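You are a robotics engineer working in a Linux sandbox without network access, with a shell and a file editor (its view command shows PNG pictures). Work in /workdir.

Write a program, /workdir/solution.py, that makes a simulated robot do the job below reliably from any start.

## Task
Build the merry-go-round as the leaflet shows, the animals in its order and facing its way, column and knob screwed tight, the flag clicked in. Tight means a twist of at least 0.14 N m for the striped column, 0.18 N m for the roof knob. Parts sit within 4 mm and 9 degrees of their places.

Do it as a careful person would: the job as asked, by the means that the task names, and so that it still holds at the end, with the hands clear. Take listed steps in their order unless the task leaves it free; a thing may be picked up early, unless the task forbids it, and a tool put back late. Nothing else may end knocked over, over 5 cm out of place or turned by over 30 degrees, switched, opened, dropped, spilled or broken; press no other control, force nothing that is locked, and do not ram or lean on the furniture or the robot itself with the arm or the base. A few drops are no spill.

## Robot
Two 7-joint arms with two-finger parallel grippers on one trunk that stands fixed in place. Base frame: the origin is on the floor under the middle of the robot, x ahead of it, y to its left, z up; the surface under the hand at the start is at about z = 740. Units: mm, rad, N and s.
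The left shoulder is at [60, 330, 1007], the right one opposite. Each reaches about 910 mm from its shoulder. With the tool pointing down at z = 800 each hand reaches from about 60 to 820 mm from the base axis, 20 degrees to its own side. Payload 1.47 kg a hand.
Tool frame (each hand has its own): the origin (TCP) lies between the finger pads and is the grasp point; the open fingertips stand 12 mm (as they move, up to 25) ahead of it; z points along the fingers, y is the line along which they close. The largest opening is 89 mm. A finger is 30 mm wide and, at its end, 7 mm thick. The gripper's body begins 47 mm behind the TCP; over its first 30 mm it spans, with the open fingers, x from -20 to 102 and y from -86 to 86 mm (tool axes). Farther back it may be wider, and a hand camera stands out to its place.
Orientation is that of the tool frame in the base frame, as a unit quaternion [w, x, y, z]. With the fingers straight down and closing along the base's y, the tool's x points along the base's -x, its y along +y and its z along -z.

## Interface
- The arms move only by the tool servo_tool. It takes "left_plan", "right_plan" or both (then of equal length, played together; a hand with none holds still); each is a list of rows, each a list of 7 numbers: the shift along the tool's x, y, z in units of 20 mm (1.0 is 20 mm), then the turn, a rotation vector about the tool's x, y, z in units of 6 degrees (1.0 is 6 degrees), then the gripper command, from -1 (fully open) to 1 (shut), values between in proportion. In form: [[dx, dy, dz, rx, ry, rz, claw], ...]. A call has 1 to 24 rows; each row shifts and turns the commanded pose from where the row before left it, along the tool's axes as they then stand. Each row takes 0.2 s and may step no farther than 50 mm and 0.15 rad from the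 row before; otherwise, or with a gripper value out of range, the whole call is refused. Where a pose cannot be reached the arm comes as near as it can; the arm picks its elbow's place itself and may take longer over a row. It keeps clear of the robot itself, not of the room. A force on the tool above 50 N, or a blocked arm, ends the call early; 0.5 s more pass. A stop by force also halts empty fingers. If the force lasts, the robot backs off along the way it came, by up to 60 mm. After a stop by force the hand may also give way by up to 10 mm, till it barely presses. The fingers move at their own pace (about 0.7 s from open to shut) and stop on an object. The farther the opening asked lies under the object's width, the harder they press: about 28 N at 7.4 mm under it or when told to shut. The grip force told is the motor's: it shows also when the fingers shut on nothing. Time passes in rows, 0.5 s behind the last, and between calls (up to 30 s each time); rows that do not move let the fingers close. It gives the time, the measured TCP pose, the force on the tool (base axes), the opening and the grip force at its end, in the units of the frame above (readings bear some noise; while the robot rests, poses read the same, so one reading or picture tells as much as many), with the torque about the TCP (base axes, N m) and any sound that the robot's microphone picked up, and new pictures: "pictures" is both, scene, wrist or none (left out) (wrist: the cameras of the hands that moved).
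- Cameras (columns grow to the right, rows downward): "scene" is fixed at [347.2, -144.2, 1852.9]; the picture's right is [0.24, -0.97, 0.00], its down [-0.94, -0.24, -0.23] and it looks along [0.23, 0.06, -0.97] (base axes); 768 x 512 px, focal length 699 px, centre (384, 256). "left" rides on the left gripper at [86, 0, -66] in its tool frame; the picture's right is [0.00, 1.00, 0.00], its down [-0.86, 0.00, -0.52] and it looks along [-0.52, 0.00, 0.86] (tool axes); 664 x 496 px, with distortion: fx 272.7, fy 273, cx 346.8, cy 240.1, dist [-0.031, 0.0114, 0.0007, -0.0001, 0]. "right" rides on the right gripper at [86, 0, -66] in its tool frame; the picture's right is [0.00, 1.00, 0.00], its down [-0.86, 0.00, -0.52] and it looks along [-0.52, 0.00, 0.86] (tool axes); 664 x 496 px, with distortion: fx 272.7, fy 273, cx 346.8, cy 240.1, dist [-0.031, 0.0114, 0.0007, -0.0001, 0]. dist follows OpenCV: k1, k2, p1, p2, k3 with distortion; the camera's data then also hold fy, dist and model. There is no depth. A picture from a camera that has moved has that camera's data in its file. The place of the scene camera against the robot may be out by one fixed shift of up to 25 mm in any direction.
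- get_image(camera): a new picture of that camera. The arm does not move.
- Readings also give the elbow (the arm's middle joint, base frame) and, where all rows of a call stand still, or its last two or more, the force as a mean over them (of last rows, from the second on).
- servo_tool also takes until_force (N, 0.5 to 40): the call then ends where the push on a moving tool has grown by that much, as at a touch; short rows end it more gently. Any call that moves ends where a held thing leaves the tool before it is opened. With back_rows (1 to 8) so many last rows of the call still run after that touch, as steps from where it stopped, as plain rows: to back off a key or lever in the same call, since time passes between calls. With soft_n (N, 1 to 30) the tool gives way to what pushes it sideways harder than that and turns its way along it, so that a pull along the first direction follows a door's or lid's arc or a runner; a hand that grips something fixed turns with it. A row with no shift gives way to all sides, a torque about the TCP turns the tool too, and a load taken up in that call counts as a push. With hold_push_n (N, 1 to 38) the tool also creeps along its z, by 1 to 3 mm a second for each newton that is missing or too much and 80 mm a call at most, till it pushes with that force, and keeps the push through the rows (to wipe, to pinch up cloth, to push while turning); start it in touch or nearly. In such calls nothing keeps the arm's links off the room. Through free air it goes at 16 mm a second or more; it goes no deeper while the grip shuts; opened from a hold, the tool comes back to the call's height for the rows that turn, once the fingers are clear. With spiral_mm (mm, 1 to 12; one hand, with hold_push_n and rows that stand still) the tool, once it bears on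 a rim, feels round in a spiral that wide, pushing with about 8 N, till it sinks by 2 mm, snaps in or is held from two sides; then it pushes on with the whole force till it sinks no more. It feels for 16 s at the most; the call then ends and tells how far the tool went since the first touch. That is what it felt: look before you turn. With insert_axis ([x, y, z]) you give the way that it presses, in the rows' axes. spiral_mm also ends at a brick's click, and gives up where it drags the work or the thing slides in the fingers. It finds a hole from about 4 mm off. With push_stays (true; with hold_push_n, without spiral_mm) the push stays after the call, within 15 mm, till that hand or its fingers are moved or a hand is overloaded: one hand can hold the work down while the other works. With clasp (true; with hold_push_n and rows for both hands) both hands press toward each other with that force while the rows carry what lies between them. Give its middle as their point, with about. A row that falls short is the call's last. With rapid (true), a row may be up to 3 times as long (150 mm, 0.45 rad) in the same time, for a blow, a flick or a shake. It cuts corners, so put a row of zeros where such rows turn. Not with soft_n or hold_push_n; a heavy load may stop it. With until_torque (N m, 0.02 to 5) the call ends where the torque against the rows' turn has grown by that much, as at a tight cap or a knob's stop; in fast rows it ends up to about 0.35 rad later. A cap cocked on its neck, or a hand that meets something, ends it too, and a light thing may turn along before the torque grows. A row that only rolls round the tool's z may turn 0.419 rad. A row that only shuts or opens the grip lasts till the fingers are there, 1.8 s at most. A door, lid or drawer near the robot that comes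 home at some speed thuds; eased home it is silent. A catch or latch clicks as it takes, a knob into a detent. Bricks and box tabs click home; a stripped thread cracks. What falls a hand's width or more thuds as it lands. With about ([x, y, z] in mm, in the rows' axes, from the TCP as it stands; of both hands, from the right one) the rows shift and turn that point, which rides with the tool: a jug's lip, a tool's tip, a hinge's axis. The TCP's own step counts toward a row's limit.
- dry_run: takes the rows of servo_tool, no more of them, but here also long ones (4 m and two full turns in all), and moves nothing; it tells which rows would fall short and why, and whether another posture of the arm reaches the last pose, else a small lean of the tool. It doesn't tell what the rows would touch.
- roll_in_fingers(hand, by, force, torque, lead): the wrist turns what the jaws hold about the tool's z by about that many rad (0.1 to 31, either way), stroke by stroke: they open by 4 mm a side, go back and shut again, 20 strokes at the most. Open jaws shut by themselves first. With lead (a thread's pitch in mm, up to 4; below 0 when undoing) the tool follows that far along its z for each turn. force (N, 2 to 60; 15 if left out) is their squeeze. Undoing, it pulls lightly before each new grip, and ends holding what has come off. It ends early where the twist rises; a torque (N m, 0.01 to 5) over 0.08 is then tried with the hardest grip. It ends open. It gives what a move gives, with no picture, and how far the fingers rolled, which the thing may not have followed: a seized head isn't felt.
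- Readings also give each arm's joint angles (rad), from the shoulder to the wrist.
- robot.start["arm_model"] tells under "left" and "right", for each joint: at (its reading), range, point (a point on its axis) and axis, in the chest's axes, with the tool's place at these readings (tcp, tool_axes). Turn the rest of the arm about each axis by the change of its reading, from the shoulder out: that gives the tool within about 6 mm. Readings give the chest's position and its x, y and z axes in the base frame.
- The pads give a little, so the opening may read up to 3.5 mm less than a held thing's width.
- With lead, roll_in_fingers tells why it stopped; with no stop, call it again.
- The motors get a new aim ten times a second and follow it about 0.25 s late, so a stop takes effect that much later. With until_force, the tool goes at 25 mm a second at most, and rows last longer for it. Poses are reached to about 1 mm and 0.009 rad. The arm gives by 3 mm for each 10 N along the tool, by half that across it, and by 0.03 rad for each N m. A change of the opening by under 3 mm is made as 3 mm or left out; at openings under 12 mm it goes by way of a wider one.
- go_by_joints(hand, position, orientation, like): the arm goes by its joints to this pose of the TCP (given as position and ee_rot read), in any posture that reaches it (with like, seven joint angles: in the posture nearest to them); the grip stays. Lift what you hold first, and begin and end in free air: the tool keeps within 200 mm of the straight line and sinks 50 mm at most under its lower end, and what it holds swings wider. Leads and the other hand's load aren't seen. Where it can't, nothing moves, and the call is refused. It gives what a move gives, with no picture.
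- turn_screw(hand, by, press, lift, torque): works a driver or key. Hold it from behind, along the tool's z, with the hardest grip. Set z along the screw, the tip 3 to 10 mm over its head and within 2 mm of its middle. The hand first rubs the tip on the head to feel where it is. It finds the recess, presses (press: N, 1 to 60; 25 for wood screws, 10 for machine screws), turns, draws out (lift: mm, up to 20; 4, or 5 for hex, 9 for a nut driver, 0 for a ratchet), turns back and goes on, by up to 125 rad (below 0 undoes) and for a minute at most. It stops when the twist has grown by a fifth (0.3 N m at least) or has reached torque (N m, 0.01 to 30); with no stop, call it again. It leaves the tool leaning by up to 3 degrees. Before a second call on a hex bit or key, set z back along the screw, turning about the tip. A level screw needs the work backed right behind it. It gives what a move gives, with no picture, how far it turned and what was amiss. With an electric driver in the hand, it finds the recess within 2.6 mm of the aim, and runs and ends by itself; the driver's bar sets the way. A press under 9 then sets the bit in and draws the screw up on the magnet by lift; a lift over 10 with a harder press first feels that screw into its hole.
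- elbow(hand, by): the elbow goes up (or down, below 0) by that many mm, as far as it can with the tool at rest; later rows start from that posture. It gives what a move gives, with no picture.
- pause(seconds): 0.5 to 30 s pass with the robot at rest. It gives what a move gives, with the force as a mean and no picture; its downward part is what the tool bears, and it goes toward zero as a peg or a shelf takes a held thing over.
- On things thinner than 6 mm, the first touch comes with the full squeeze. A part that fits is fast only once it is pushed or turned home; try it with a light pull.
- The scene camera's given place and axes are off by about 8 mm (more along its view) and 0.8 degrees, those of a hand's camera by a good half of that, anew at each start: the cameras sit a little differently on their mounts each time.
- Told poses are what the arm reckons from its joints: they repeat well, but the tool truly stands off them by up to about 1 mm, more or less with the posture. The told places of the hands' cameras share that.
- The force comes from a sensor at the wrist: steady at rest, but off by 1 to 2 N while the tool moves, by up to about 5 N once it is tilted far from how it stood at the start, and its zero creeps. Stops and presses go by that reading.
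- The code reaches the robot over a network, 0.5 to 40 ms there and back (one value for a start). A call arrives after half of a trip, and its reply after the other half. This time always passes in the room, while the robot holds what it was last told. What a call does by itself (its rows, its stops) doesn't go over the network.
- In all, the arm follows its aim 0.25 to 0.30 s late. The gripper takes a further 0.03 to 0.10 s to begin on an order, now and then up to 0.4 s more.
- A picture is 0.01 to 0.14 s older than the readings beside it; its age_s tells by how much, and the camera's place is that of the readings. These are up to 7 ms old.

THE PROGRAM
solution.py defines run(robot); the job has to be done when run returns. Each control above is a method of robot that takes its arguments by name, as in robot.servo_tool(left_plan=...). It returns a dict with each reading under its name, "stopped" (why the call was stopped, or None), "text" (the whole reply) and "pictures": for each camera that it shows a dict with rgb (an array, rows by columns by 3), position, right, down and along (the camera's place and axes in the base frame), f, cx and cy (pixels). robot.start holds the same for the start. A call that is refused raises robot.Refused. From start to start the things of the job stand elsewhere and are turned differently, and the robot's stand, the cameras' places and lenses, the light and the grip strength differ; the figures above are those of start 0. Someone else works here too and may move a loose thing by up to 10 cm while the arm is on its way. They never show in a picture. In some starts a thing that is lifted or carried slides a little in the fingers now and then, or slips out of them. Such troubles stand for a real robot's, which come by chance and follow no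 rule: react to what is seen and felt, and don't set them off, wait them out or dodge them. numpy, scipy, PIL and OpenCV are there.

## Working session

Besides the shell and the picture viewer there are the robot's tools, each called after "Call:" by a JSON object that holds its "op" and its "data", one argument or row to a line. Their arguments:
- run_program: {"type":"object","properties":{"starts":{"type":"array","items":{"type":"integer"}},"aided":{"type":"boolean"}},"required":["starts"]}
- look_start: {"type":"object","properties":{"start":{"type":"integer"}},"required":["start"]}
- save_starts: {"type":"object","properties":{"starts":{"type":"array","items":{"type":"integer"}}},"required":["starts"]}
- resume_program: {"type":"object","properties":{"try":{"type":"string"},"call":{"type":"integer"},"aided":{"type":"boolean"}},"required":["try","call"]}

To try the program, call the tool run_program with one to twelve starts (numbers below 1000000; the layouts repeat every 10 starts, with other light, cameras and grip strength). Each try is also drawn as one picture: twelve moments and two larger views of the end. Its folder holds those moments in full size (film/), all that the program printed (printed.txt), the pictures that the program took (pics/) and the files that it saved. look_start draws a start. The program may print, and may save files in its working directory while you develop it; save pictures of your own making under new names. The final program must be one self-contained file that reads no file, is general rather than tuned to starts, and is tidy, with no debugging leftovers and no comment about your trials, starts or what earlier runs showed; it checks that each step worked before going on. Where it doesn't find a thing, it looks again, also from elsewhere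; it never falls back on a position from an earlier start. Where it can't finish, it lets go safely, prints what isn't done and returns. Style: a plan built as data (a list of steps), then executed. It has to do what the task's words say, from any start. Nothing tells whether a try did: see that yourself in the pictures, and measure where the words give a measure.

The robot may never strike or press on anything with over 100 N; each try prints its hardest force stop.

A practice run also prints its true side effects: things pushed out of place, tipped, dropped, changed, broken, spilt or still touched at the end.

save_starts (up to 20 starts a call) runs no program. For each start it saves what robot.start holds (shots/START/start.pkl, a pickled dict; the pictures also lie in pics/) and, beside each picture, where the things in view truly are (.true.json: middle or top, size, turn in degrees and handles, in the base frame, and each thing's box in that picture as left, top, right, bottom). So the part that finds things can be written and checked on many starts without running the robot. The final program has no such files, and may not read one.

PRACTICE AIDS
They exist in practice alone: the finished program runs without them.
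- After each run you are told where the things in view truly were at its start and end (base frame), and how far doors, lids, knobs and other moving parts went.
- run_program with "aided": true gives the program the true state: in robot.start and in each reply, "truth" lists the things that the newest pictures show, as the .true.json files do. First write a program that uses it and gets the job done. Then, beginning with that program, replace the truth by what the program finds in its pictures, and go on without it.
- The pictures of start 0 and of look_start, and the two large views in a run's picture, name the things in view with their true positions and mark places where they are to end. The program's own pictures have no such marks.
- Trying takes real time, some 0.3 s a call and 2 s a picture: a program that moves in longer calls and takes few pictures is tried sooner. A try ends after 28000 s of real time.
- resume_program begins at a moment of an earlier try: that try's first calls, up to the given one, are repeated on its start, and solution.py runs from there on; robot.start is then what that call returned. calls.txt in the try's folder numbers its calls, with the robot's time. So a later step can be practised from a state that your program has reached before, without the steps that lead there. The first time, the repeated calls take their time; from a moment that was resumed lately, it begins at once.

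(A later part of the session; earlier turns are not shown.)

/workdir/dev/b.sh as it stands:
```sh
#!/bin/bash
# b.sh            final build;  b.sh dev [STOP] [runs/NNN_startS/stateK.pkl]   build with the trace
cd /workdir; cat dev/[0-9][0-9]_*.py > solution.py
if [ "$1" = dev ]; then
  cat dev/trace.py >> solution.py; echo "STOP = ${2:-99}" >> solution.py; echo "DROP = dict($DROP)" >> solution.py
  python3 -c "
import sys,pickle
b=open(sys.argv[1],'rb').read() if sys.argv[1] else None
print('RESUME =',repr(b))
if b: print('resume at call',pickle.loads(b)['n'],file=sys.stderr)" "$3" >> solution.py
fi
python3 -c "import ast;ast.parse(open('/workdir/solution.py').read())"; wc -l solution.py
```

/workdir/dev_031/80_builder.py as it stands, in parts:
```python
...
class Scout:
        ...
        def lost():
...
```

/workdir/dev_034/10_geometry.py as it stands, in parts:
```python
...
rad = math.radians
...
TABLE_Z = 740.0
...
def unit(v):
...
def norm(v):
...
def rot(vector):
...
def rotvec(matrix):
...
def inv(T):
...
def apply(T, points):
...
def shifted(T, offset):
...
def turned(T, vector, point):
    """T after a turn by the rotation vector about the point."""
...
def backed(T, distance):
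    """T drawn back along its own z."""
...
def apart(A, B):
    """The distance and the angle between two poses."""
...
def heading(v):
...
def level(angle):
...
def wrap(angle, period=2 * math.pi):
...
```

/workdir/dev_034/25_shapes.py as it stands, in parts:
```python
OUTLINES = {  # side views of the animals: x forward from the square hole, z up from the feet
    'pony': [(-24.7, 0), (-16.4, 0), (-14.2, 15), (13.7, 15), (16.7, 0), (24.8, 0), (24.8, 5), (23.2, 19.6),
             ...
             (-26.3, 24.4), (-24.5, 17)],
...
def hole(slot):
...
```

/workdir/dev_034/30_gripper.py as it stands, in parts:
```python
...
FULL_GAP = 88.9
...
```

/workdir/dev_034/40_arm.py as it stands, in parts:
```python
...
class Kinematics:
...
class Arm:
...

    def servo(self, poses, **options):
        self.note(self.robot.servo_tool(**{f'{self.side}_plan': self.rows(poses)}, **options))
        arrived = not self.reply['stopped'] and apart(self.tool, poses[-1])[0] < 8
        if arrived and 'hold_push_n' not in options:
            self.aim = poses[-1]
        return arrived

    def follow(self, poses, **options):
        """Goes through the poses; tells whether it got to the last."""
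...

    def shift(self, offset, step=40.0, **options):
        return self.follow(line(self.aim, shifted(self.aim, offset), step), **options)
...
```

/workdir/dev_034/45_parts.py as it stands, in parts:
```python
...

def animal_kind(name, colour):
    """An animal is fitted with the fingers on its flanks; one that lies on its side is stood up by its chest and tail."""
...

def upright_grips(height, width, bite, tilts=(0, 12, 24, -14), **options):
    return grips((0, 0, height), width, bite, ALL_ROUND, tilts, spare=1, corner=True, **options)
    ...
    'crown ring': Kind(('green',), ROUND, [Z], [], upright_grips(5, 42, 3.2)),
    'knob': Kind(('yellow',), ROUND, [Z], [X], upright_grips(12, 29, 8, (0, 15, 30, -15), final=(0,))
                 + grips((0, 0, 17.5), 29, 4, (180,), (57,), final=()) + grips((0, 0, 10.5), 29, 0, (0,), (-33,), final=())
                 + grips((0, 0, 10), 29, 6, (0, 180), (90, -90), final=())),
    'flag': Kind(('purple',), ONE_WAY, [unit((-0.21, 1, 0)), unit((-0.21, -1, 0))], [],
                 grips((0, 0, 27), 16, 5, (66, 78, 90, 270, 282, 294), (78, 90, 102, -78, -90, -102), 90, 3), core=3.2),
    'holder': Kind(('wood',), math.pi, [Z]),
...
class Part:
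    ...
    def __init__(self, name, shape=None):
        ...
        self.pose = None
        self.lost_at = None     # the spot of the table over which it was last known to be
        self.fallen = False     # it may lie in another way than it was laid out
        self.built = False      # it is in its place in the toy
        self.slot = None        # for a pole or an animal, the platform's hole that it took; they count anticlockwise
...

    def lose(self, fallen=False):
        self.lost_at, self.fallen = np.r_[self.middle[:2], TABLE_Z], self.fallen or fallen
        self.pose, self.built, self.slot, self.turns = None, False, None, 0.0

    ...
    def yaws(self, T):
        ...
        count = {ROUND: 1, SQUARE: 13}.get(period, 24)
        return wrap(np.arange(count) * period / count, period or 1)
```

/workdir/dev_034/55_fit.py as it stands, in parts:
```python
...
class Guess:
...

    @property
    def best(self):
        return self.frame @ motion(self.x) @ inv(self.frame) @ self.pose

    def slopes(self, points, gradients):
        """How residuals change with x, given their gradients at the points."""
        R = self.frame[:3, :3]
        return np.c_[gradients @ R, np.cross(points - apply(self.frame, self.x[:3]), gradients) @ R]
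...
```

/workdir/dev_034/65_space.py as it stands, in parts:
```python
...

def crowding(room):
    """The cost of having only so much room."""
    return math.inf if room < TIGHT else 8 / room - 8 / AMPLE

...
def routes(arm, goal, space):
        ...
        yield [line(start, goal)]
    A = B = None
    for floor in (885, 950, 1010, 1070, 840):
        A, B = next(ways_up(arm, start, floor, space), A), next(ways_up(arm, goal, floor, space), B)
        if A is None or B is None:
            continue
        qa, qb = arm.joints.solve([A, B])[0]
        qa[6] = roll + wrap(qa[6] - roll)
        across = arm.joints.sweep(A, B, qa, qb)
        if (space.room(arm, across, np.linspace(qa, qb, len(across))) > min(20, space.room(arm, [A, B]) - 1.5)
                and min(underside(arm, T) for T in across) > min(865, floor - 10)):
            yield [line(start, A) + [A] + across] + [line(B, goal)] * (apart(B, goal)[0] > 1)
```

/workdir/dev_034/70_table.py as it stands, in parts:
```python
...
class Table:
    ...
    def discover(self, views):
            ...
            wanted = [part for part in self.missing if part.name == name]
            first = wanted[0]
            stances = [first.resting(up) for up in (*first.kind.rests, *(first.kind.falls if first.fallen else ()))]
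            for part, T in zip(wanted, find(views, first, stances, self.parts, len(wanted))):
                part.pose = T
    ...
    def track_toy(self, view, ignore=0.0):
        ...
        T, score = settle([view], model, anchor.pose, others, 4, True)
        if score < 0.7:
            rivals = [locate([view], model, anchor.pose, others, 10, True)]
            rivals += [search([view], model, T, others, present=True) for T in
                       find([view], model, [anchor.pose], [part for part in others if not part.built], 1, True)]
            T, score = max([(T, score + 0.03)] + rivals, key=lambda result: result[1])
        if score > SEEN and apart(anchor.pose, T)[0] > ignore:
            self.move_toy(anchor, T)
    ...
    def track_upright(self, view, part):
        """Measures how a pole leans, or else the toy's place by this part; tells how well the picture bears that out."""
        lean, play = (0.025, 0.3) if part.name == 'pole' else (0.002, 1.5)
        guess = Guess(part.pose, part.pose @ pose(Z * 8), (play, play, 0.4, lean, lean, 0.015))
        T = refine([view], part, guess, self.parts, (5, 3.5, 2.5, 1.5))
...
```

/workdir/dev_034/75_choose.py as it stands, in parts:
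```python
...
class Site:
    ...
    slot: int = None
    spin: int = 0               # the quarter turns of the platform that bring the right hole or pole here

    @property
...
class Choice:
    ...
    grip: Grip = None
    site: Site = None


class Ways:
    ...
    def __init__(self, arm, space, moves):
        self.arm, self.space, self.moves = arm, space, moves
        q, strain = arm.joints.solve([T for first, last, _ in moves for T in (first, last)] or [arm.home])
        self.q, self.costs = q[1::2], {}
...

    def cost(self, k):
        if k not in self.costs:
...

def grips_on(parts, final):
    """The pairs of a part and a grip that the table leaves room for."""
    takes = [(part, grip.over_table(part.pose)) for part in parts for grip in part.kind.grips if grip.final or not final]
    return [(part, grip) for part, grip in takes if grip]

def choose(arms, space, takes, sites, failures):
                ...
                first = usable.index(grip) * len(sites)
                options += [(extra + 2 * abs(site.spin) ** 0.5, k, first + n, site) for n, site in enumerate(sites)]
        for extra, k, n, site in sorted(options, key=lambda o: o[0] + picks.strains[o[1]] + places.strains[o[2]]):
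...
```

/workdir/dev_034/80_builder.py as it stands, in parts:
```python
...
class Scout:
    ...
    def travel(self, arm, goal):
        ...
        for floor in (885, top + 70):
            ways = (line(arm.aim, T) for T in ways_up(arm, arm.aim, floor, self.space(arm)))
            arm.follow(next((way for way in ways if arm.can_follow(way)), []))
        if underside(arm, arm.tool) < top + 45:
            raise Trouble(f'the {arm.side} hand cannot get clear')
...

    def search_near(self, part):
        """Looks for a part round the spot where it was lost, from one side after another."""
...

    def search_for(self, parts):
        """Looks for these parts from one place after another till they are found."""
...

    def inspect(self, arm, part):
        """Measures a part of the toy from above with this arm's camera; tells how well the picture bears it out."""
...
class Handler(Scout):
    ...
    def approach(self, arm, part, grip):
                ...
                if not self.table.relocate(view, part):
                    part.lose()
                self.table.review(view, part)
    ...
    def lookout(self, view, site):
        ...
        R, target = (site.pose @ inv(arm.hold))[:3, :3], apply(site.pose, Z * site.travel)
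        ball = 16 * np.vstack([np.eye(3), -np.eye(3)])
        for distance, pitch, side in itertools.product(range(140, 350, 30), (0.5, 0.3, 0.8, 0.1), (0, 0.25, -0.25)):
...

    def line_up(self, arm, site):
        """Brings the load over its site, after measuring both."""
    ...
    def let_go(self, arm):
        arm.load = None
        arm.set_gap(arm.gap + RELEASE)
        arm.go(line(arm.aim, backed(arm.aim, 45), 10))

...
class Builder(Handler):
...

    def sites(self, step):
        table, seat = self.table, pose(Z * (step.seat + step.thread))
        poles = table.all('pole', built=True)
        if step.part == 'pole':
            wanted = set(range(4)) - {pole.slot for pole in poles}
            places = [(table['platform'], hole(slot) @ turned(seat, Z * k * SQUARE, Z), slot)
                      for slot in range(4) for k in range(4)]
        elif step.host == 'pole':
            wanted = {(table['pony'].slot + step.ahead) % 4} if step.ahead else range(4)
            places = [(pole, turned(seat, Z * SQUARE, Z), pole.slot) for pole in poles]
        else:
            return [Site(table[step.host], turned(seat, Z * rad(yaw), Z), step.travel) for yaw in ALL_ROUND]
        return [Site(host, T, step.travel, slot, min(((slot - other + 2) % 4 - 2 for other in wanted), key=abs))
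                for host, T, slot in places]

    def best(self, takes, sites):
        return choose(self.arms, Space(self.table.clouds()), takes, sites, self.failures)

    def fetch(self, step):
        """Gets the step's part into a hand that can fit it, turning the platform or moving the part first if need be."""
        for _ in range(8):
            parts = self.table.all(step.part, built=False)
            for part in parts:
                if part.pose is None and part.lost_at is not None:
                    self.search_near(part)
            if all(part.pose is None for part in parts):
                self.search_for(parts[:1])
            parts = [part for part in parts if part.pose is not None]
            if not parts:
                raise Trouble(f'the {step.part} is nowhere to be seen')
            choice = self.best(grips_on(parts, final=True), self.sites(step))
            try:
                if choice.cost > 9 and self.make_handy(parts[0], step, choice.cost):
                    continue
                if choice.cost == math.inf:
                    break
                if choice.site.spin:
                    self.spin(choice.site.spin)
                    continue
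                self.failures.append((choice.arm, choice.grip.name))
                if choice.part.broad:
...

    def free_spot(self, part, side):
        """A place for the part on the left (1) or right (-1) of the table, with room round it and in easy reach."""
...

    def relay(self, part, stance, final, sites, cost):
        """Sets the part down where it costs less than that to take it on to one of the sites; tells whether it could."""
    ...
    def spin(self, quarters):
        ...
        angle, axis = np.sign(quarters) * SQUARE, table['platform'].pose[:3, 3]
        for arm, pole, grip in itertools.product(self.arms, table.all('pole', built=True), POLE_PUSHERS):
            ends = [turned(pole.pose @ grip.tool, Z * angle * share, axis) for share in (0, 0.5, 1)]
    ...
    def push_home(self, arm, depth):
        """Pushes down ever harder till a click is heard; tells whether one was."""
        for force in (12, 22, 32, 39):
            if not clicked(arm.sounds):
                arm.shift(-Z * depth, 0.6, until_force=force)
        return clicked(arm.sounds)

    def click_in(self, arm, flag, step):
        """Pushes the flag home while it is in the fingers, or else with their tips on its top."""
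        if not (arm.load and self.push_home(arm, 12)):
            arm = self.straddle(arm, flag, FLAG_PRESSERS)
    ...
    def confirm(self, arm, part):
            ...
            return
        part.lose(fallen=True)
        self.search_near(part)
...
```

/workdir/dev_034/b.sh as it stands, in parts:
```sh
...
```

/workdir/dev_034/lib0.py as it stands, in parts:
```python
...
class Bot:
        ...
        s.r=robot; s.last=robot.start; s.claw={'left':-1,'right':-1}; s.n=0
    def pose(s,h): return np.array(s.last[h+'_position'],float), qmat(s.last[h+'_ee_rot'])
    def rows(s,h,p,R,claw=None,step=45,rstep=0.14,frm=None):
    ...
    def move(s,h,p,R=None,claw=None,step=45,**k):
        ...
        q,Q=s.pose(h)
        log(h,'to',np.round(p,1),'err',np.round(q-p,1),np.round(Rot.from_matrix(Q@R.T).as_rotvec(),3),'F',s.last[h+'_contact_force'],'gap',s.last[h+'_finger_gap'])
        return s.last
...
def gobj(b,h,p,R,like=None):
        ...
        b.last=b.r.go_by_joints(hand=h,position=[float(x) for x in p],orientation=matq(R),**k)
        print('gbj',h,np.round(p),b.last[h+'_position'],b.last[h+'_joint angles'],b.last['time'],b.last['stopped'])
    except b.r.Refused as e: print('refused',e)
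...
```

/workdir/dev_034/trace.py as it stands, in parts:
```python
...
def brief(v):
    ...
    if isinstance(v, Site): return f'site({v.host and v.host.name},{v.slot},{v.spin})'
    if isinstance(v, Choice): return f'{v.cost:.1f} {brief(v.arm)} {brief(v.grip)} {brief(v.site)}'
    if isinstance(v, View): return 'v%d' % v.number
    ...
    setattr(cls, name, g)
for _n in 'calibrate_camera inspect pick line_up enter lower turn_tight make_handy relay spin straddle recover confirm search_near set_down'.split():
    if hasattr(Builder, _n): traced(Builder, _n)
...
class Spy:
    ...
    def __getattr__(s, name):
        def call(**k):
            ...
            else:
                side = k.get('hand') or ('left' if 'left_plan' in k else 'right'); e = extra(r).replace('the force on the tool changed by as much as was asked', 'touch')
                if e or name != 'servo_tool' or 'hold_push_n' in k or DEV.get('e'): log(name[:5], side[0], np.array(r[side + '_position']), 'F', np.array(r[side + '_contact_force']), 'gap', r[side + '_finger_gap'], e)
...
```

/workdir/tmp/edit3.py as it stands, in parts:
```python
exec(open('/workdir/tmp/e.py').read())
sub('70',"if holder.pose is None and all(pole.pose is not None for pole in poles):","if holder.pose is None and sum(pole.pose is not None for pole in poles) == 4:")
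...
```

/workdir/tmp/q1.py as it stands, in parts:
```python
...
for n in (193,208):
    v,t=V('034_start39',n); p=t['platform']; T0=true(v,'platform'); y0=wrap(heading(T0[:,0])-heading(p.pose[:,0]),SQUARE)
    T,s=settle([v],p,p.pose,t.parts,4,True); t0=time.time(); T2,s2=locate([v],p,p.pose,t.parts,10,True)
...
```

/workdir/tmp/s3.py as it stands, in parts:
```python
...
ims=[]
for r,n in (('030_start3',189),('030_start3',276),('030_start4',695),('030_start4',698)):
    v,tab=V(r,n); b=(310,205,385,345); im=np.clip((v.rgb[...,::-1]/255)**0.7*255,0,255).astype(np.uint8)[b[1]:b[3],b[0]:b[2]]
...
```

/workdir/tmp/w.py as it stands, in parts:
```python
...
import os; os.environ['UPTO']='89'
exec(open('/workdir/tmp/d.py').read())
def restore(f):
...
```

```bash
cd /workdir && cat > tmp/ed1.py <<'E'
exec(open('/workdir/tmp/e.py').read())
# ---- arm: commanded pose
cut('40','    def servo(self, poses','    def follow(','''    def servo(self, poses, **options):
        self.note(self.robot.servo_tool(**{f'{self.side}_plan': self.rows(poses)}, **options))
        short = 'out of reach' in self.reply['text']
        if not (short or self.reply['stopped'] or 'hold_push_n' in options):
            self.aim = poses[-1]
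        return not self.reply['stopped'] and not (short and apart(self.tool, poses[-1])[0] > 8)

''')
sub('40','''    def shift(self, offset''','''    def relax(self):
        """Takes the strain off an arm that has given way to what it pushes on."""
        if apart(self.aim, self.tool)[0] > 2.5:
            self.follow([self.tool] * 2)

    def shift(self, offset''')
sub('40','part.lose(fallen=True)','part.lose()')
# ---- parts
cut('45','def animal_kind','def upright_grips','''def edge_stances(outline):
    """The directions that point up when a flat figure stands on its edge in any other way than on its feet."""
    moments, hull = cv2.moments(np.float32(outline)), cv2.convexHull(np.float32(outline))[:, 0]
    centre = np.array([moments['m10'], moments['m01']]) / moments['m00']
    feet = [a + unit(b - a) * ((centre - a) @ unit(b - a)) for a, b in zip(hull, np.roll(hull, 1, 0))
            if 4 < (centre - a) @ unit(b - a) < norm(b - a) - 4]
    return [unit((x, 0, z)) for x, z in centre - feet if abs(x) > 1]


def animal_kind(name, colour):
    """An animal is fitted with the fingers on its flanks, and turned over with them on its chest and tail."""
    skews = list(itertools.product((0, 22, -22), (0, 14, -14)))
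    body = [x for x, z in OUTLINES[name] if z < 39]
    middle, length = (min(body) + max(body)) / 2, round(np.ptp(body))
    return Kind((colour,), ONE_WAY, [Z], [Y, -Y, *edge_stances(OUTLINES[name])],
                grips((0, 0, 30), 20, 7, (0, 180), (-25, 0, 18, 36), 36, 3, skews)
                + grips((0, 0, 30), 20, 7, (0, 180), (-50, 50, -90, 90, -125, 125), 50, 3, final=())
                + grips((middle, 0, 15.5), length, 0, (90, 270), (57,), spare=0.6, final=())
                + grips((middle, 0, 22), length, 6, (90, 270), (90, -90), final=())
                + grips((middle, 0, 22), length, 1, (90, 270), (130, -130), spare=3, final=()))


''')
sub('45','''[Z], [X], upright_grips(12''','''[Z], [X, unit((1e-3, 0, -1))],
                 upright_grips(12''')
sub('45','''                 + grips((0, 0, 10), 29, 6, (0, 180), (90, -90), final=())),''','''                 + grips((0, 0, 10), 29, 6, (0, 180), (90, -90), final=())
                 + grips((0, 0, 9), 29, 3, (180,), (125,), spare=2, final=())),''')
sub('45','''(78, 90, 102, -78, -90, -102), 90, 3), core=3.2),''','''(78, 90, 102), 90, 3)
                 + grips((0, 0, 27), 16, 5, (90, 102, 114, 246, 258, 270), (-78, -90, -102), -90, 3, final=()), core=3.2),''')
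sub('45','''        self.lost_at = None     # the spot of the table over which it was last known to be
        self.fallen = False     # it may lie in another way than it was laid out
''','''        self.lost_at = None     # the spot of the table over which it was lost; till it is examined, it may lie any way
''')
sub('45','''    def lose(self, fallen=False):
        self.lost_at, self.fallen = np.r_[self.middle[:2], TABLE_Z], self.fallen or fallen
''','''    @property
    def stances(self):
        return [self.resting(up) for up in (*self.kind.rests, *(() if self.lost_at is None else self.kind.falls))]

    def lose(self):
        self.lost_at = np.r_[self.middle[:2], TABLE_Z]
''')
sub('45','''        return wrap(np.arange(count) * period / count, period or 1)
''','''        return wrap(np.arange(count) * period / count, period or 1)

    def clutches(self):
        """Rough grips round its middle, whichever way it lies; they are good enough to slide it along the table."""
        found = []
        for turn in ALL_ROUND:
            frame = inv(self.pose) @ pose(np.r_[self.middle[:2], TABLE_Z], rot(Z * rad(turn)))
            x, y, _ = apply(inv(frame), self.shape.cloud).T
            low, high = y[np.abs(x) < 25].min(), y[np.abs(x) < 25].max()
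            if high - low < FULL_GAP - 14:
                found += [replace(grip, name=(turn, *grip.name), tool=frame @ grip.tool, pick=frame @ grip.pick)
                          for grip in grips((0, (low + high) / 2, 0), round(high - low), 0, (0,), (0, 25, 42, 55),
                                            spare=20, corner=True, final=())]
        return found
''')
# ---- table
sub('70','''            first = wanted[0]
            stances = [first.resting(up) for up in (*first.kind.rests, *(first.kind.falls if first.fallen else ()))]
            for part, T in zip(wanted, find(views, first, stances, self.parts, len(wanted))):''','''            for part, T in zip(wanted, find(views, wanted[0], wanted[0].stances, self.parts, len(wanted))):''')
sub('70','''        if score < 0.7:
            rivals = [locate([view], model, anchor.pose, others, 10, True)]
            rivals += [search([view], model, T, others, present=True) for T in
                       find([view], model, [anchor.pose], [part for part in others if not part.built], 1, True)]
            T, score = max([(T, score + 0.03)] + rivals, key=lambda result: result[1])
''','''        if score < 0.86:
            rivals = [locate([view], model, anchor.pose, others, 10, True)]
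            if score < 0.7:
                rivals += [search([view], model, T, others, present=True) for T in
                           find([view], model, [anchor.pose], [part for part in others if not part.built], 1, True)]
            T, score = max([(T, score + 0.03)] + rivals, key=lambda result: result[1])
''')
sub('70','''        lean, play = (0.025, 0.3) if part.name == 'pole' else (0.002, 1.5)
''','''        lean, play = 0.002, 1.5
        if part.name == 'pole':
            lean, play, part.pose = 0.025, 0.3, self['platform'].pose @ hole(part.slot) @ pose(Z * POLE_FOOT)
''')
# ---- routes
cut('65','    A = B = None\n',None,'''    A = B = None
    for low, high in [(LOW_CARRY, floor) for floor in FLOORS[:3]] * bool(arm.load) + list(zip(FLOORS, FLOORS)):
        A, B = next(ways_up(arm, start, low, space), A), next(ways_up(arm, goal, high, space), B)
        if A is None or B is None:
            continue
        qa, qb = arm.joints.solve([A, B])[0]
        qa[6] = roll + wrap(qa[6] - roll)
        across = arm.joints.sweep(A, B, qa, qb)
        if (space.room(arm, across, np.linspace(qa, qb, len(across))) > min(20, space.room(arm, [A, B]) - 1.5)
                and min(underside(arm, T) for T in across) > min(865, low - 10)):
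            yield [line(start, A) + [A] + across] + [line(B, goal)] * (apart(B, goal)[0] > 1)


''')
sub('65','''

def crowding(room):''','''FLOORS = (885, 950, 1010, 1070, 840)        # heights at which a hand may cross the table, the best first
LOW_CARRY = 835                             # a load is carried this low where there is room, since it may slip


def crowding(room):''')
# ---- choose
sub('75','''    spin: int = 0               # the quarter turns of the platform that bring the right hole or pole here
''','')
sub('75','''    site: Site = None
''','''    site: Site = None
    spin: int = 0               # the degrees by which the platform has to be turned first
''')
cut('75','        q, strain = arm.joints.solve([T for first','    def cost(','''        poses = [T for first, last, _ in moves for T in (first, last, backed(last, 45))] or [arm.home] * 3
        q, strain = arm.joints.solve(poses)
        self.q, self.costs = q[1::3], {}
        self.strains = strain.reshape(-1, 3).max(1) + np.where(np.abs(q[::3] - self.q)[:, 6] > 2, np.inf, 0)

''')
sub('75','''def grips_on(parts, final):
    """The pairs of a part and a grip that the table leaves room for."""
    takes = [(part, grip.over_table(part.pose)) for part in parts for grip in part.kind.grips if grip.final or not final]
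''','''def grips_on(parts, final, ways=None):
    """The pairs of a part and a grip that the table leaves room for."""
    takes = [(part, grip.over_table(part.pose)) for part in parts for grip in ways or part.kind.grips
             if grip.final or not final]
''')
sub('75','''(extra + 2 * abs(site.spin) ** 0.5, k,''','''(extra, k,''')
# ---- builder
sub('80','''            arm.follow(next((way for way in ways if arm.can_follow(way)), []))
''','''            arm.follow(next((way for way in ways if arm.can_follow(way)), ways[0] if ways else []))
''')
sub('80','''ways = (line(arm.aim, T) for T in ways_up(arm, arm.aim, floor, self.space(arm)))''','''ways = [line(arm.aim, T) for T in ways_up(arm, arm.aim, floor, self.space(arm))]''')
cut('80','    def search_near(','    def search_for(','''    def look_round(self, spot, distance):
        """Pictures of a spot, from one side after another."""
        arm = min(self.arms, key=lambda arm: norm(arm.joints.shoulder - spot))
        self.park(self.other(arm))
        for facing, tilt in ((0, 20), (50, 35), (-50, 35)):
            yield from self.regard(arm, spot, facing, tilt, facing, distance)

    def search_near(self, part):
        """Looks for a part round the spot where it was lost."""
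        for view in self.look_round(part.lost_at, 300):
            self.table.discover([view])
            if part.pose is not None:
                return

    def examine(self, part):
        """Makes out from close by how a part lies that had been lost."""
        views = list(self.look_round(part.middle, 200)) if part.kind.falls else []
        if views:
            part.lose()
            self.table.discover(views)
        if part.pose is not None:
            part.lost_at = None

''')
sub('80','''    def inspect(self, arm, part):''','''    def whereabouts(self, name):
        """The loose parts of that name whose places are known, after a search for those that were lost."""
        parts = self.table.all(name, built=False)
        for _ in range(3):
            for part in parts:
                if part.pose is None and part.lost_at is not None:
                    self.search_near(part)
            if all(part.pose is None for part in parts):
                self.search_for(parts[:1])
            for part in parts:
                if part.pose is not None and part.lost_at is not None:
                    self.examine(part)
            if any(part.pose is not None for part in parts):
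                return [part for part in parts if part.pose is not None]
        raise Trouble(f'the {name} is nowhere to be seen')

    def inspect(self, arm, part):''')
cut('80','''        ball = 16 *''','    def line_up','''        ball, options = 16 * np.vstack([np.eye(3), -np.eye(3)]), []
        for distance, pitch, side in itertools.product(range(140, 350, 30), (0.5, 0.3, 0.8, 0.1), (0, 0.25, -0.25)):
            spot = CAMERA + distance * unit((-pitch, side, 1))
            probes, T = apply(view.tool, spot + ball), pose(target - R @ spot, R)
            if (view.shows(probes).all()
                    and not hidden(arm.load.shape, arm.load.pose, view.eye[:3, 3], probes).any()
                    and not any(hidden(part.shape, part.pose, apply(T, CAMERA), target[None] + Z * 15)[0]
                                for part in self.table.toy if part is not site.host)):
                options.append(T)
        strains = arm.joints.solve(options)[1] if options else []
        return next((T for limit in (1.5, 6) for T, strain in zip(options, strains)
                     if strain < limit and space.room(arm, [T]) > 18), None)

''')
sub('80','''        arm.load = None
        arm.set_gap(arm.gap + RELEASE)''','''        arm.load = None
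        arm.relax()
        arm.set_gap(arm.gap + RELEASE)''')
cut('80','    def sites(self, step)','    def free_spot','''    def sites(self, step):
        table, seat = self.table, pose(Z * (step.seat + step.thread))
        poles = table.all('pole', built=True)
        if step.part == 'pole':
            return [Site(table['platform'], hole(slot) @ turned(seat, Z * k * SQUARE, Z), step.travel, slot)
                    for slot in range(4) for k in range(4) if all(pole.slot != slot for pole in poles)]
        if step.host == 'pole':
            return [Site(pole, turned(seat, Z * SQUARE, Z), step.travel, pole.slot) for pole in poles
                    if not step.ahead or pole.slot == (table[RIDERS[0]].slot + step.ahead) % 4]
        return [Site(table[step.host], turned(seat, Z * rad(yaw), Z), step.travel) for yaw in ALL_ROUND]

    def best(self, takes, sites):
        return choose(self.arms, Space(self.table.clouds()), takes, sites, self.failures)

    def arrange(self, takes, step):
        """The best choice for a step, also counting on turns of the platform."""
        best = self.best(takes, self.sites(step))
        turnable = step.host in ('platform', 'pole') and self.table.all('pole', built=True)
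        for angle in (45, -45, 90, -90, 135, -135, 180) if turnable else ():
            toll = 1.5 + abs(angle) / 150
            if best.cost > toll + 1.8:
                self.table.spin(rad(angle))
                choice = self.best(takes, self.sites(step))
                self.table.spin(-rad(angle))
                best = min(best, replace(choice, cost=choice.cost + toll, spin=angle), key=lambda choice: choice.cost)
        return best

    def fetch(self, step):
        """Gets the step's part into a hand that can fit it, turning the platform or moving the part first if need be."""
        bearable = 9
        for _ in range(8):
            parts = self.whereabouts(step.part)
            choice = self.arrange(grips_on(parts, final=True), step)
            try:
                if choice.cost > bearable and self.make_handy(parts[0], choice.cost):
                    bearable = 1e3
                elif choice.cost == math.inf:
                    break
                elif choice.spin:
                    self.spin(rad(np.clip(choice.spin, -90, 90)))
                else:
                    self.failures.append((choice.arm, choice.grip.name))
                    if choice.part.broad:
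                        self.inspect(choice.arm, choice.site.host)
                    self.pick(choice.arm, choice.part, choice.grip)
                    return choice
            except Moved:
                self.failures.clear()
        raise Trouble(f'the {step.part} cannot be picked up')

''')
cut('80','    def relay(self','        for arm, pole, grip in itertools.product','''    def relay(self, part, stance, cost, onward=None):
        """Sets the part down in a stance where it costs less than that to take it, either for fitting it or for bringing
        it into the onward stance; tells whether it could."""
        best, stand_in, takes = Choice(cost - 2), Part(part.name), grips_on([part], final=False)
        for side in sorted((1, -1), key=lambda side: -side * part.middle[1]):
            ends = self.stopovers(part, onward, side) if onward is not None else None
            for spot in self.stopovers(part, stance, side):
                stand_in.pose, choice = spot.pose, self.best(takes, [spot])
                if choice.cost < math.inf:
                    choice.cost = choice.cost / 3 + self.best(grips_on([stand_in], not ends), ends or [spot]).cost
                best = min(best, choice, key=lambda choice: choice.cost)
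            if best.arm:
                self.failures.append((best.arm, best.grip.name))
                self.pick(best.arm, part, best.grip)
                self.set_down(best.arm, best.site)
                self.failures.pop()
                return True
        return False

    def haul(self, part):
        """Slides a part along the table toward free room; tells whether a hand could get at it for that."""
        space, spot = Space(self.table.clouds(part)), self.free_spot(part, np.sign(part.middle[1]))
        takes, need = grips_on([part], False, part.clutches()), min(10, space.part_room(part, part.pose)) - 1
        ways = [length * level(rad(angle)) for length in (50, 100, 150) for angle in range(0, 360, 30)]
        for way in sorted(ways, key=lambda way: norm(part.middle[:2] + way[:2] - spot))[:15]:
            poses = line(part.pose, shifted(part.pose, way), 10)
            if min(space.part_room(part, T) for T in poses) < need:
                continue
            choice = self.best(takes, [Site(None, poses[-1])])
            if choice.arm and min(space.hand_room(T @ choice.grip.pick, choice.grip.width) for T in poses) > TIGHT:
                self.failures.append((choice.arm, choice.grip.name))
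                self.approach(choice.arm, part, choice.grip)
                choice.arm.set_gap(0)
                start = choice.arm.tool
                choice.arm.shift(way + Z, 6, until_force=10)
                self.let_go(choice.arm)
                part.pose = choice.arm.tool @ inv(backed(start, 45)) @ part.pose
                part.lose()
                return True
        return False

    def make_handy(self, part, cost):
        """Moves a part that is awkward to take, or turns over one that has fallen; tells whether it did anything."""
        laid_out = part.resting(max(part.kind.rests, key=lambda up: part.pose[2, :3] @ up))
        stances = [part.pose, *(part.resting(up) for up in part.kind.falls[:2])]
        return (self.relay(part, part.pose if grips_on([part], final=True) else laid_out, cost) or cost == math.inf and (
            any(self.relay(part, stance, cost, laid_out) for stance in stances) or self.haul(part)))

    def spin(self, angle):
        """Turns the platform, with open fingers round the top of a pole."""
        table, options, axis = self.table, [], self.table['platform'].pose[:3, 3]
''')
cut('80','''        for force in (12, 22, 32, 39)''','    def click_in','''        for force in (12, 22, 32, 39):
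            if not clicked(arm.sounds):
                arm.shift(-Z * depth, depth / 23.5, until_force=force)
                arm.relax()
        return clicked(arm.sounds)

''')
sub('80','self.push_home(arm, 12)','self.push_home(arm, 28)')
sub('80','lose(fallen=True)','lose()')
sub('80',"table[RIDERS[0]].slot","table['pony'].slot")
E
python3 tmp/ed1.py && sed -i 's/f.site({v.host and v.host.name},{v.slot},{v.spin})./f"site({v.host and v.host.name},{v.slot})"/; s/{brief(v.grip)} {brief(v.site)}/{brief(v.grip)} {brief(v.site)} spin {v.spin}/; s/search_near set_down/search_near examine haul set_down/; s/traced(Builder, .best., quiet=True)/traced(Builder, "arrange", quiet=True)/' dev/trace.py && dev/b.sh && grep -n "def spin" -A 26 dev/80_builder.py
```

```text
2028 solution.py
456:    def spin(self, angle):
457-        """Turns the platform, with open fingers round the top of a pole."""
458-        table, options, axis = self.table, [], self.table['platform'].pose[:3, 3]
459-        for arm, pole, grip in itertools.product(self.arms, table.all('pole', built=True), POLE_PUSHERS):
460-            ends = [turned(pole.pose @ grip.tool, Z * angle * share, axis) for share in (0, 0.5, 1)]
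461-            q, strain = arm.joints.solve([backed(ends[0], HOVER), *ends])
462-            if np.abs(np.diff(q[:, 6])).max() < 2 and strain.max() < math.inf:
463-                space = self.space(arm)
464-                room = min(space.hand_room(backed(ends[0], distance), grip.opening) for distance in (0, 30, 60))
465-                options.append((strain.max() + crowding(room) + grip.cost / 3 + 3 * (grip.name[1] % 180 != 0)
466-                                + 3 * self.failures.count((arm, grip.name)), arm, pole, grip))
467-        cost, arm, pole, grip = min(options, key=lambda option: option[0], default=(math.inf,) + (None,) * 3)
468-        if cost == math.inf:
469-            raise Trouble('no hand can turn the platform')
470-        self.failures.append((arm, grip.name))
471-        self.approach(arm, pole, grip)
472-        arm.set_gap(13)
473-        start, axis = arm.aim, table['platform'].pose[:3, 3]
474-        arm.follow([turned(start, Z * angle * share, axis) for share in np.minimum(np.linspace(0.05, 1.1, 22), 1)], until_force=12)
475-        table.spin(wrap(heading(arm.tool[:3, 3] - axis) - heading(start[:3, 3] - axis)))
476-        self.let_go(arm)
477-        table.track_toy(arm.look())
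478-        self.failures.pop()
479-
480-    def fit(self, step):
481-        """Puts the step's part in its place; returns the arm, which is still round it, and the part."""
482-        choice = self.fetch(step)
```

```bash
cd /workdir && python3 - <<'E'
exec(open('/workdir/tmp/e.py').read())
sub('80','''                start = choice.arm.tool
''','')
sub('80','''part.pose = choice.arm.tool @ inv(backed(start, 45)) @ part.pose''','''part.pose = poses[-1]''')
E
cat > tmp/sim.py <<'E'
# paper simulator: sim.py MODE seeds...   MODE letters: f = full motion, m = parts moved, d = drops, v = verbose
import os; os.environ['UPTO']='99'
exec(open('/workdir/tmp/d.py').read())
import traceback
MODE=sys.argv[1]
RUNS={0:'034_start30',1:'031_start1',2:'034_start32',3:'030_start3',4:'030_start4',5:'034_start35',6:'034_start36',7:'034_start47',8:'031_start8',9:'034_start39'}
S=types.SimpleNamespace()
class Refused(Exception): pass
LIM=np.array([[-3.054,3.054],[-2.02,2.05],[-3.054,3.054],[0.4,3.15],[-3.054,3.054],[-1.65,3.1],[-3.054,3.054]])
def track(K,q,T):
    q=q.copy()
    for i in range(12):
        F,points,axes=K.forward(q[None]); e=np.r_[(T[:3,3]-F[0,:3,3])/200,rotvec(T@inv(F[0]))]
        if norm(e)<3e-3: return q,True
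        J=np.c_[np.cross(axes[0],F[0,:3,3]-points[0])/200,axes[0]]
        q=np.clip(q+np.linalg.solve(J@J.T+1e-3*np.eye(7),J@e),*LIM.T)
    return q,norm(e)<0.02
class Paper:
    Refused=Refused
    def __init__(s,start):
        s.start=start; s.r=dict(start); s.K={k:Kinematics(start,k) for k in ('left','right')}; s.width=0; s.rows=0
        s.T={k:pose(start[k+'_position'],Rotation.from_quat(np.roll(start[k+'_ee_rot'],-1)).as_matrix()) for k in s.K}
    def put(s,k,T,q,text=''):
        s.T[k]=T; s.r=dict(s.r,text=text,stopped=None); s.r[k+'_position']=T[:3,3]; s.r[k+'_ee_rot']=np.roll(Rotation.from_matrix(T[:3,:3]).as_quat(),1); s.r[k+'_joint angles']=q
        s.r[k+'_elbow']=s.K[k].forward(np.array([q]))[1][0,3]; return s.r
    def play(s,kw,real):
        k='left' if 'left_plan' in kw else 'right'; T=s.T[k]; q=np.array(s.r[k+'_joint angles']); short=False; rows=kw[k+'_plan']
        if not 0<len(rows)<25: raise Refused('rows')
        for n,row in enumerate(rows):
            row=np.array(row)
            if real and (norm(row[:3])*20>50.01 or norm(row[3:6])*rad(6)>0.1501): raise Refused('step')
            N=T@pose(row[:3]*20,rot(row[3:6]*rad(6)))
            if 'f' in MODE:
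                for P in line(T,N,50): q,ok=track(s.K[k],q,P); short|=not ok
            T=N
        if 'f' not in MODE: q=s.K[k].solve([T])[0][0]
        return k,T,q,short
    def dry_run(s,**kw): return dict(text='would fall short' if s.play(kw,0)[3] else 'ok')
    def servo_tool(s,**kw):
        k,T,q,short=s.play(kw,1); s.rows+=len(kw[k+'_plan'])
        if short: T=s.K[k].forward(q[None])[0][0]; say('SHORT',k)
        r=s.put(k,T,q,'out of reach' if short else 'heard: snap' if kw.get('until_force')==12 else '')
        want=(1-kw[k+'_plan'][-1][6])/2*FULL_GAP; r[k+'_finger_gap']=max(want,s.width) if want<1 else want; return r
    def elbow(s,hand,by):
        q=s.K[hand].solve([s.T[hand]])[0][0]; old=np.array(s.r[hand+'_joint angles']); q[6]=old[6]+wrap(q[6]-old[6])
        return s.put(hand,s.T[hand],q if np.abs(q-old)[4:].max()<1.5 and abs(q[6])<3.05 else old)
    def go_by_joints(s,hand,position,orientation,like): say('swing'); return s.put(hand,pose(position,Rotation.from_quat(np.roll(orientation,-1)).as_matrix()),np.array(like))
    def roll_in_fingers(s,hand,**k):
        r=s.put(hand,shifted(s.T[hand],-5*Z),s.r[hand+'_joint angles'],'fingers rolled: 30 rose to the torque'); r[hand+'_finger_gap']=45; return r
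def say(*a):
    S.log.append(' '.join(map(str,a)))
    if 'v' in MODE: print('   ',*a,flush=True)
PIC=np.zeros((496,664,3),np.float32)
def look(arm):
    v=View.__new__(View); v.arm,v.tool,v.gap=arm,arm.tool,arm.gap; v.rgb=PIC; v.K=np.array([[273,0,340],[0,273,245],[0,0,1.]]); v.distortion=np.zeros(5)
    v.told=arm.tool@pose(CAMERA,np.c_[(0,1,0),(-.857,0,-.515),(-.515,0,.857)]); return v
Arm.look=look
def discover(tab,views):
    for p in tab.missing:
        if p in S.truth and views: p.pose=S.truth[p]
Table.discover=discover; Table.relocate=lambda *a:True; Table.review=lambda *a:None; Table.track_toy=lambda *a,**k:True; Table.track_upright=lambda *a:0.9; Table.track_load=lambda *a:(0,0)
Builder.starts_thread=lambda *a:True
_lose=Part.lose
def lose(p): S.truth[p]=p.pose; _lose(p)
Part.lose=lose
def scatter(tab,p,near,radius,stances):
    for _ in range(300):
        spot=near+radius*np.sqrt(S.rng.random())*level(S.rng.random()*7); T=p.moved(stances[S.rng.integers(len(stances))],spot,S.rng.random()*7 if len(stances)>1 or radius>100 else 0)
        pts=np.vstack(tab.clouds(p)); pts=pts[pts[:,2]<800]
        if 280<spot[0]<880 and abs(spot[1])<640 and cKDTree(pts[:,:2]).query(apply(T,p.shape.cloud)[:,:2])[0].min()>5 and apply(inv(tab['leaflet'].pose),spot)[0]<0 or spot[1]>300 and spot[0]<880 and cKDTree(pts[:,:2]).query(apply(T,p.shape.cloud)[:,:2])[0].min()>30: return T
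    return p.pose
def fmt(p): return f'{p.middle[:2].round()} up{p.pose[2,:3].round(1)} z{round(np.degrees(heading(p.pose[:,2])))} x{round(np.degrees(heading(p.pose[:,0])))}'
_pick=Builder.pick
def pick(b,arm,p,g):
    b.arms[0].robot.width=g.width; say('pick',p.name,arm.side[0],g.name); _pick(b,arm,p,g)
    if S.drop.get(p.name):
        S.drop[p.name]-=1; arm.load=None; b.arms[0].robot.width=0; arm.set_gap(0); p.lose(); p.pose=S.truth[p]
        st=p.stances; w=st+st[1:3]*3*(p.name in RIDERS)
        if p.name=='pole': w=st[1:]
        if p.name=='column': w=st[:1]
        p.pose=scatter(b.table,p,p.middle,220,w); say('DROP',p.name,fmt(p)); p.lose(); raise Dropped('dropped')
Builder.pick=pick
def wrapped(name,f=lambda *a:''):
    g=getattr(Builder,name)
    def h(b,*a):
        r=g(b,*a); say(name,f(r,*a)); return r
    setattr(Builder,name,h)
wrapped('spin',lambda r,a:round(np.degrees(a))); wrapped('haul',lambda r,p:r); wrapped('relay',lambda r,p,*a:f'{r} {fmt(p)}'); wrapped('arrange',lambda r,t,s:f'{s.part} {r.cost:.1f}')
_set=Builder.set_down
def set_down(b,arm,site): _set(b,arm,site); b.arms[0].robot.width=0
Builder.set_down=set_down
_servo=Arm.servo
def servo(arm,poses,**k):
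    b=S.b
    if 'f' in MODE and len(poses)>2 and 'hold_push_n' not in k and k.get('until_force')!=12:
        sp=b.space(arm); room=min(sp.hand_room(T,max(arm.gap,1)) for T in poses)
        if room<1.5: say('CLOSE',round(room,1),arm.side,poses[-1][:3,3].round())
    if arm.load and len(poses)>6: S.high.append(max(apply(T@arm.hold,arm.load.heart)[2] for T in poses[:10]))
    return _servo(arm,poses,**k)
Arm.servo=servo
def print(*a,**k): 
    import builtins
    if k.pop('flush',0): builtins.print(*a,flush=True)
    else: say('MSG',*a)
for seed in map(int,sys.argv[2:]):
    lay=seed%10; S.rng=np.random.default_rng(seed); S.log=[]; S.truth={}; S.high=[]; t0=time.time()
    st=pickle.load(open(f'/workdir/runs/{RUNS[lay]}/state0.pkl','rb')); R=Paper(pickle.load(open(f'/workdir/shots/{lay}/start.pkl','rb'))); S.b=b=Builder(R)
    for p,v in zip(b.table.parts,st['parts']): p.pose,p.built,p.slot=v
    S.drop={s.part:1 for s in PLAN if 'd' in MODE and S.rng.random()<0.6}
    if 'm' in MODE:
        for p in b.table.parts:
            if p.name not in ('leaflet','holder','pole','base') and S.rng.random()<0.5: p.pose=scatter(b.table,p,p.middle,100,[p.pose])
    res='ok'; fails=[]
    for step in PLAN:
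        n=len(S.log)
        try: ok=b.carry_out(step)
        except Exception: ok=False; res=traceback.format_exc()[-700:]
        if not ok:
            p=b.table.all(step.part,False)[0] if b.table.all(step.part,False) else None
            fails.append(step.part+' '+(fmt(p) if p and p.pose is not None else '')+' '+' | '.join(list(dict.fromkeys(S.log[n:]))[:7]))
            pickle.dump(dict(step=PLAN.index(step),parts=[(q.pose,q.built,q.slot) for q in b.table.parts]),open(f'/workdir/tmp/fail{seed}_{step.part[:4]}.pkl','wb'))
            if p is None: break
            site=b.sites(step)[0]; p.pose,p.built,p.slot=shifted(site.pose,-Z*step.thread),True,site.slot; b.failures.clear()
    b.stand_clear()
    count=lambda w:sum(l.startswith(w) for l in S.log)
    print(seed,res,{w:count(w) for w in ('DROP','relay True','haul True','spin','swing','SHORT','CLOSE','MSG') if count(w)},'worst',max([float(l.split()[-1]) for l,m in zip(S.log,S.log[1:]) if l.startswith('arrange') and m.startswith('pick')]),f'rows {R.rows} high {np.mean(S.high):.0f} {time.time()-t0:.0f}s',flush=True)
    for f in fails: print('    FAIL',f[:420],flush=True)
    for l in dict.fromkeys(l for l in S.log if l.startswith(('CLOSE','MSG')) and 'dropped' not in l and 'cannot be picked' not in l): print('    ',l,flush=True)
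E
export OMP_NUM_THREADS=1; (timeout 550 python3 tmp/sim.py f 0 1 2 3 4 > tmp/o1.txt 2>&1 &  timeout 550 python3 tmp/sim.py f 5 6 7 8 9 > tmp/o2.txt 2>&1; wait); cat tmp/o1.txt tmp/o2.txt | cut -c1-450
```

```text
0 ok {'CLOSE': 5, 'MSG': 5} worst 1.4 rows 700 high 858 23s
    FAIL column  arrange column 1.4 | pick column r (32, 180, 75, 0, 0) | CLOSE -7.2 right [553. -40. 918.] | MSG column: the column is not standing on its stud
     CLOSE -7.2 right [553. -40. 918.]
     MSG column: the column is not standing on its stud
1 ok {'CLOSE': 5, 'MSG': 5} worst 1.9 rows 732 high 889 15s
    FAIL column  arrange column 1.9 | pick column r (32, 190, 75, 0, 0) | CLOSE -7.2 right [612. -50. 918.] | MSG column: the column is not standing on its stud
     CLOSE -7.2 right [612. -50. 918.]
     MSG column: the column is not standing on its stud
2 ok {'CLOSE': 5, 'MSG': 5} worst 1.6 rows 750 high 883 18s
    FAIL column  arrange column 1.6 | pick column r (32, 170, 90, 0, 0) | CLOSE -7.2 right [590. -30. 919.] | MSG column: the column is not standing on its stud
     CLOSE -7.2 right [590. -30. 919.]
     MSG column: the column is not standing on its stud
3 ok {'CLOSE': 5, 'MSG': 5} worst 1.3 rows 732 high 836 15s
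    FAIL column  arrange column 1.2 | pick column r (32, 180, 75, 0, 0) | CLOSE -7.2 right [588. -66. 919.] | MSG column: the column is not standing on its stud
     CLOSE -7.2 right [588. -66. 919.]
     MSG column: the column is not standing on its stud
4 ok {'swing': 1, 'CLOSE': 5, 'MSG': 5} worst 1.4 rows 736 high 891 16s
    FAIL column  arrange column 1.4 | pick column r (32, 180, 75, 0, 0) | swing | CLOSE -7.2 right [555. -32. 919.] | MSG column: the column is not standing on its stud | CLOSE -7.2 left [555. -32. 919.]
     CLOSE -7.2 right [555. -32. 919.]
     MSG column: the column is not standing on its stud
     CLOSE -7.2 left [555. -32. 919.]
5 ok {'swing': 2, 'CLOSE': 5, 'MSG': 5} worst 1.8 rows 696 high 865 16s
    FAIL column  arrange column 1.6 | pick column r (32, 190, 75, 0, 0) | swing | CLOSE -7.2 right [591. -31. 919.] | MSG column: the column is not standing on its stud
     CLOSE -7.2 right [591. -31. 919.]
     MSG column: the column is not standing on its stud
6 ok {'relay True': 1, 'CLOSE': 5, 'MSG': 5} worst inf rows 858 high 839 15s
    FAIL column  arrange column inf | pick column r (32, 180, 105, 0, 0) | relay True [ 460. -480.] up[ 1.  0. -0.] z10 x10 | arrange column 1.3 | pick column r (32, 180, 75, 0, 0) | CLOSE -7.2 right [518. -13. 919.] | MSG column: the column is not standing on its stud
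     CLOSE -7.2 right [518. -13. 919.]
     MSG column: the column is not standing on its stud
     CLOSE -7.2 left [518. -13. 919.]
7 ok {'CLOSE': 5, 'MSG': 5} worst 1.4 rows 697 high 844 19s
    FAIL column  arrange column 1.1 | pick column r (32, 180, 75, 0, 0) | CLOSE -7.2 right [ 624. -166.  919.] | MSG column: the column is not standing on its stud
     CLOSE -7.2 right [ 624. -166.  919.]
     MSG column: the column is not standing on its stud
8 ok {'CLOSE': 5, 'MSG': 5} worst 1.5 rows 714 high 844 13s
    FAIL column  arrange column 1.2 | pick column r (32, 180, 75, 0, 0) | CLOSE -7.2 right [580. -53. 919.] | MSG column: the column is not standing on its stud
     CLOSE -7.2 right [580. -53. 919.]
     MSG column: the column is not standing on its stud
9 ok {'CLOSE': 5, 'MSG': 5} worst 1.6 rows 703 high 884 12s
    FAIL column  arrange column 1.6 | pick column l (32, 190, 90, 0, 0) | CLOSE -7.2 left [530.  76. 919.] | MSG column: the column is not standing on its stud
     CLOSE -7.2 left [530.  76. 919.]
     MSG column: the column is not standing on its stud
```

```bash
cd /workdir && python3 - <<'E'
s=open('tmp/sim.py').read()
s=s.replace("        k,T,q,short=s.play(kw,1); s.rows","        if kw.get('until_force')==3: return dict(s.r,stopped='force')\n        k,T,q,short=s.play(kw,1); s.rows").replace("k.get('until_force')!=12","k.get('until_force') not in (12,3)")
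open('tmp/sim.py','w').write(s)
E
cat > tmp/two.sh <<'E'
#!/bin/bash
# two.sh MODE first last
cd /workdir; export OMP_NUM_THREADS=1
(timeout ${T:-560} python3 tmp/sim.py $1 $(seq $2 2 $3) > tmp/o1.txt 2>&1 &  timeout ${T:-560} python3 tmp/sim.py $1 $(seq $(($2+1)) 2 $3) > tmp/o2.txt 2>&1; wait); cat tmp/o1.txt tmp/o2.txt | cut -c1-${W:-330}
E
chmod +x tmp/two.sh; tmp/two.sh f 0 9
```

```text
0 ok {'relay True': 2, 'spin': 1, 'swing': 1, 'CLOSE': 1} worst inf rows 2423 high 923 52s
     CLOSE 0.0 left [378. 126. 766.]
2 ok {'relay True': 1, 'spin': 2, 'swing': 9, 'CLOSE': 1, 'MSG': 3} worst inf rows 2622 high 929 73s
     MSG pole: the left hand has no free way
     CLOSE 0.0 right [ 393. -187.  765.]
4 ok {'swing': 2} worst 4.0 rows 2032 high 930 39s
6 ok {'relay True': 1} worst inf rows 2141 high 915 33s
8 ok {'haul True': 1, 'CLOSE': 1} worst 4.2 rows 2190 high 926 35s
     CLOSE 0.5 right [ 668. -192.  771.]
1 ok {} worst 5.7 rows 2086 high 938 42s
3 ok {} worst 5.2 rows 2180 high 923 42s
5 ok {'swing': 2} worst 4.0 rows 2073 high 930 34s
7 ok {'spin': 4} worst 4.0 rows 2519 high 916 43s
9 ok {} worst 4.7 rows 2047 high 924 32s
```

```bash
cd /workdir && export OMP_NUM_THREADS=1; (python3 tmp/sim.py fv 0 8 > tmp/o1.txt & python3 tmp/sim.py fv 2 > tmp/o2.txt; wait); grep -A12 'arrange flag' tmp/o1.txt | head -14 | cut -c1-150; grep -B6 -A6 haul tmp/o1.txt | cut -c1-150; echo; head -42 tmp/o2.txt | cut -c1-150 | tr '\n' ';' | sed 's/    //g'
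```

```text
    arrange flag inf
    pick flag l (16, 102, -90, 0, 0)
    CLOSE 0.0 left [378. 126. 766.]
    relay True [380. 140.] up[-0.2  1.  -0. ] z26 x116
    arrange flag 2.8
    pick flag l (16, 282, 90, 0, 0)
0 ok {'relay True': 2, 'spin': 1, 'swing': 1, 'CLOSE': 1} worst inf rows 2423 high 923 51s
     CLOSE 0.0 left [378. 126. 766.]
    arrange bearing ring 1.5
    pick bearing ring r (48, 340, 12, 0, 0)
    arrange platform 0.8
    pick platform l (42, 340, 0, 0, 0)
    arrange column 1.2
    pick column r (32, 180, 75, 0, 0)
    arrange knob 1.0
    pick knob r (29, 0, 0, 0, 0)
    arrange flag inf
    relay False [729. -62.] up[-0.2  1.  -0. ] z73 x163
    relay False [729. -62.] up[-0.2  1.  -0. ] z73 x163
    CLOSE 0.5 right [ 668. -192.  771.]
    haul True
    arrange flag 2.9
    pick flag r (16, 282, 90, 0, 0)
8 ok {'haul True': 1, 'CLOSE': 1} worst 4.2 rows 2190 high 926 39s
     CLOSE 0.5 right [ 668. -192.  771.]

arrange bearing ring 1.4;pick bearing ring r (48, 340, 0, 0, 0);arrange platform 0.9;pick platform l (42, 0, 0, 0, 0);arrange column 1.6;pick column r (32, 170, 90, 0, 0);arrange pole 1.0;pick pole l (10, 180, -12, 0, 0);swing;swing;swing;MSG pole: the left hand has no free way;arrange pole 1.2;pick pole l (10, 0, -12, 0, 0);swing;swing;swing;MSG pole: the left hand has no free way;arrange pole 1.3;pick pole l (10, 90, 0, 0, 0);arrange pole 1.0;pick pole l (10, 180, -12, 0, 0);swing;swing;swing;MSG pole: the left hand has no free way;arrange pole 1.5;pick pole l (10, 180, -25, 0, 0);arrange pole 2.0;pick pole l (10, 180, -25, 0, 0);arrange pole 3.6;spin 90;arrange pole 1.5;pick pole l (10, 180, -12, 0, 0);arrange pony 3.5;pick pony l (20, 0, 36, 0, 14);arrange elephant 5.8;spin -45;arrange elephant 4.0;pick elephant l (20, 0, 36, 0, -14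);arrange rabbit 2.4;pick rabbit l (20, 180, 36, 0, 0);
```

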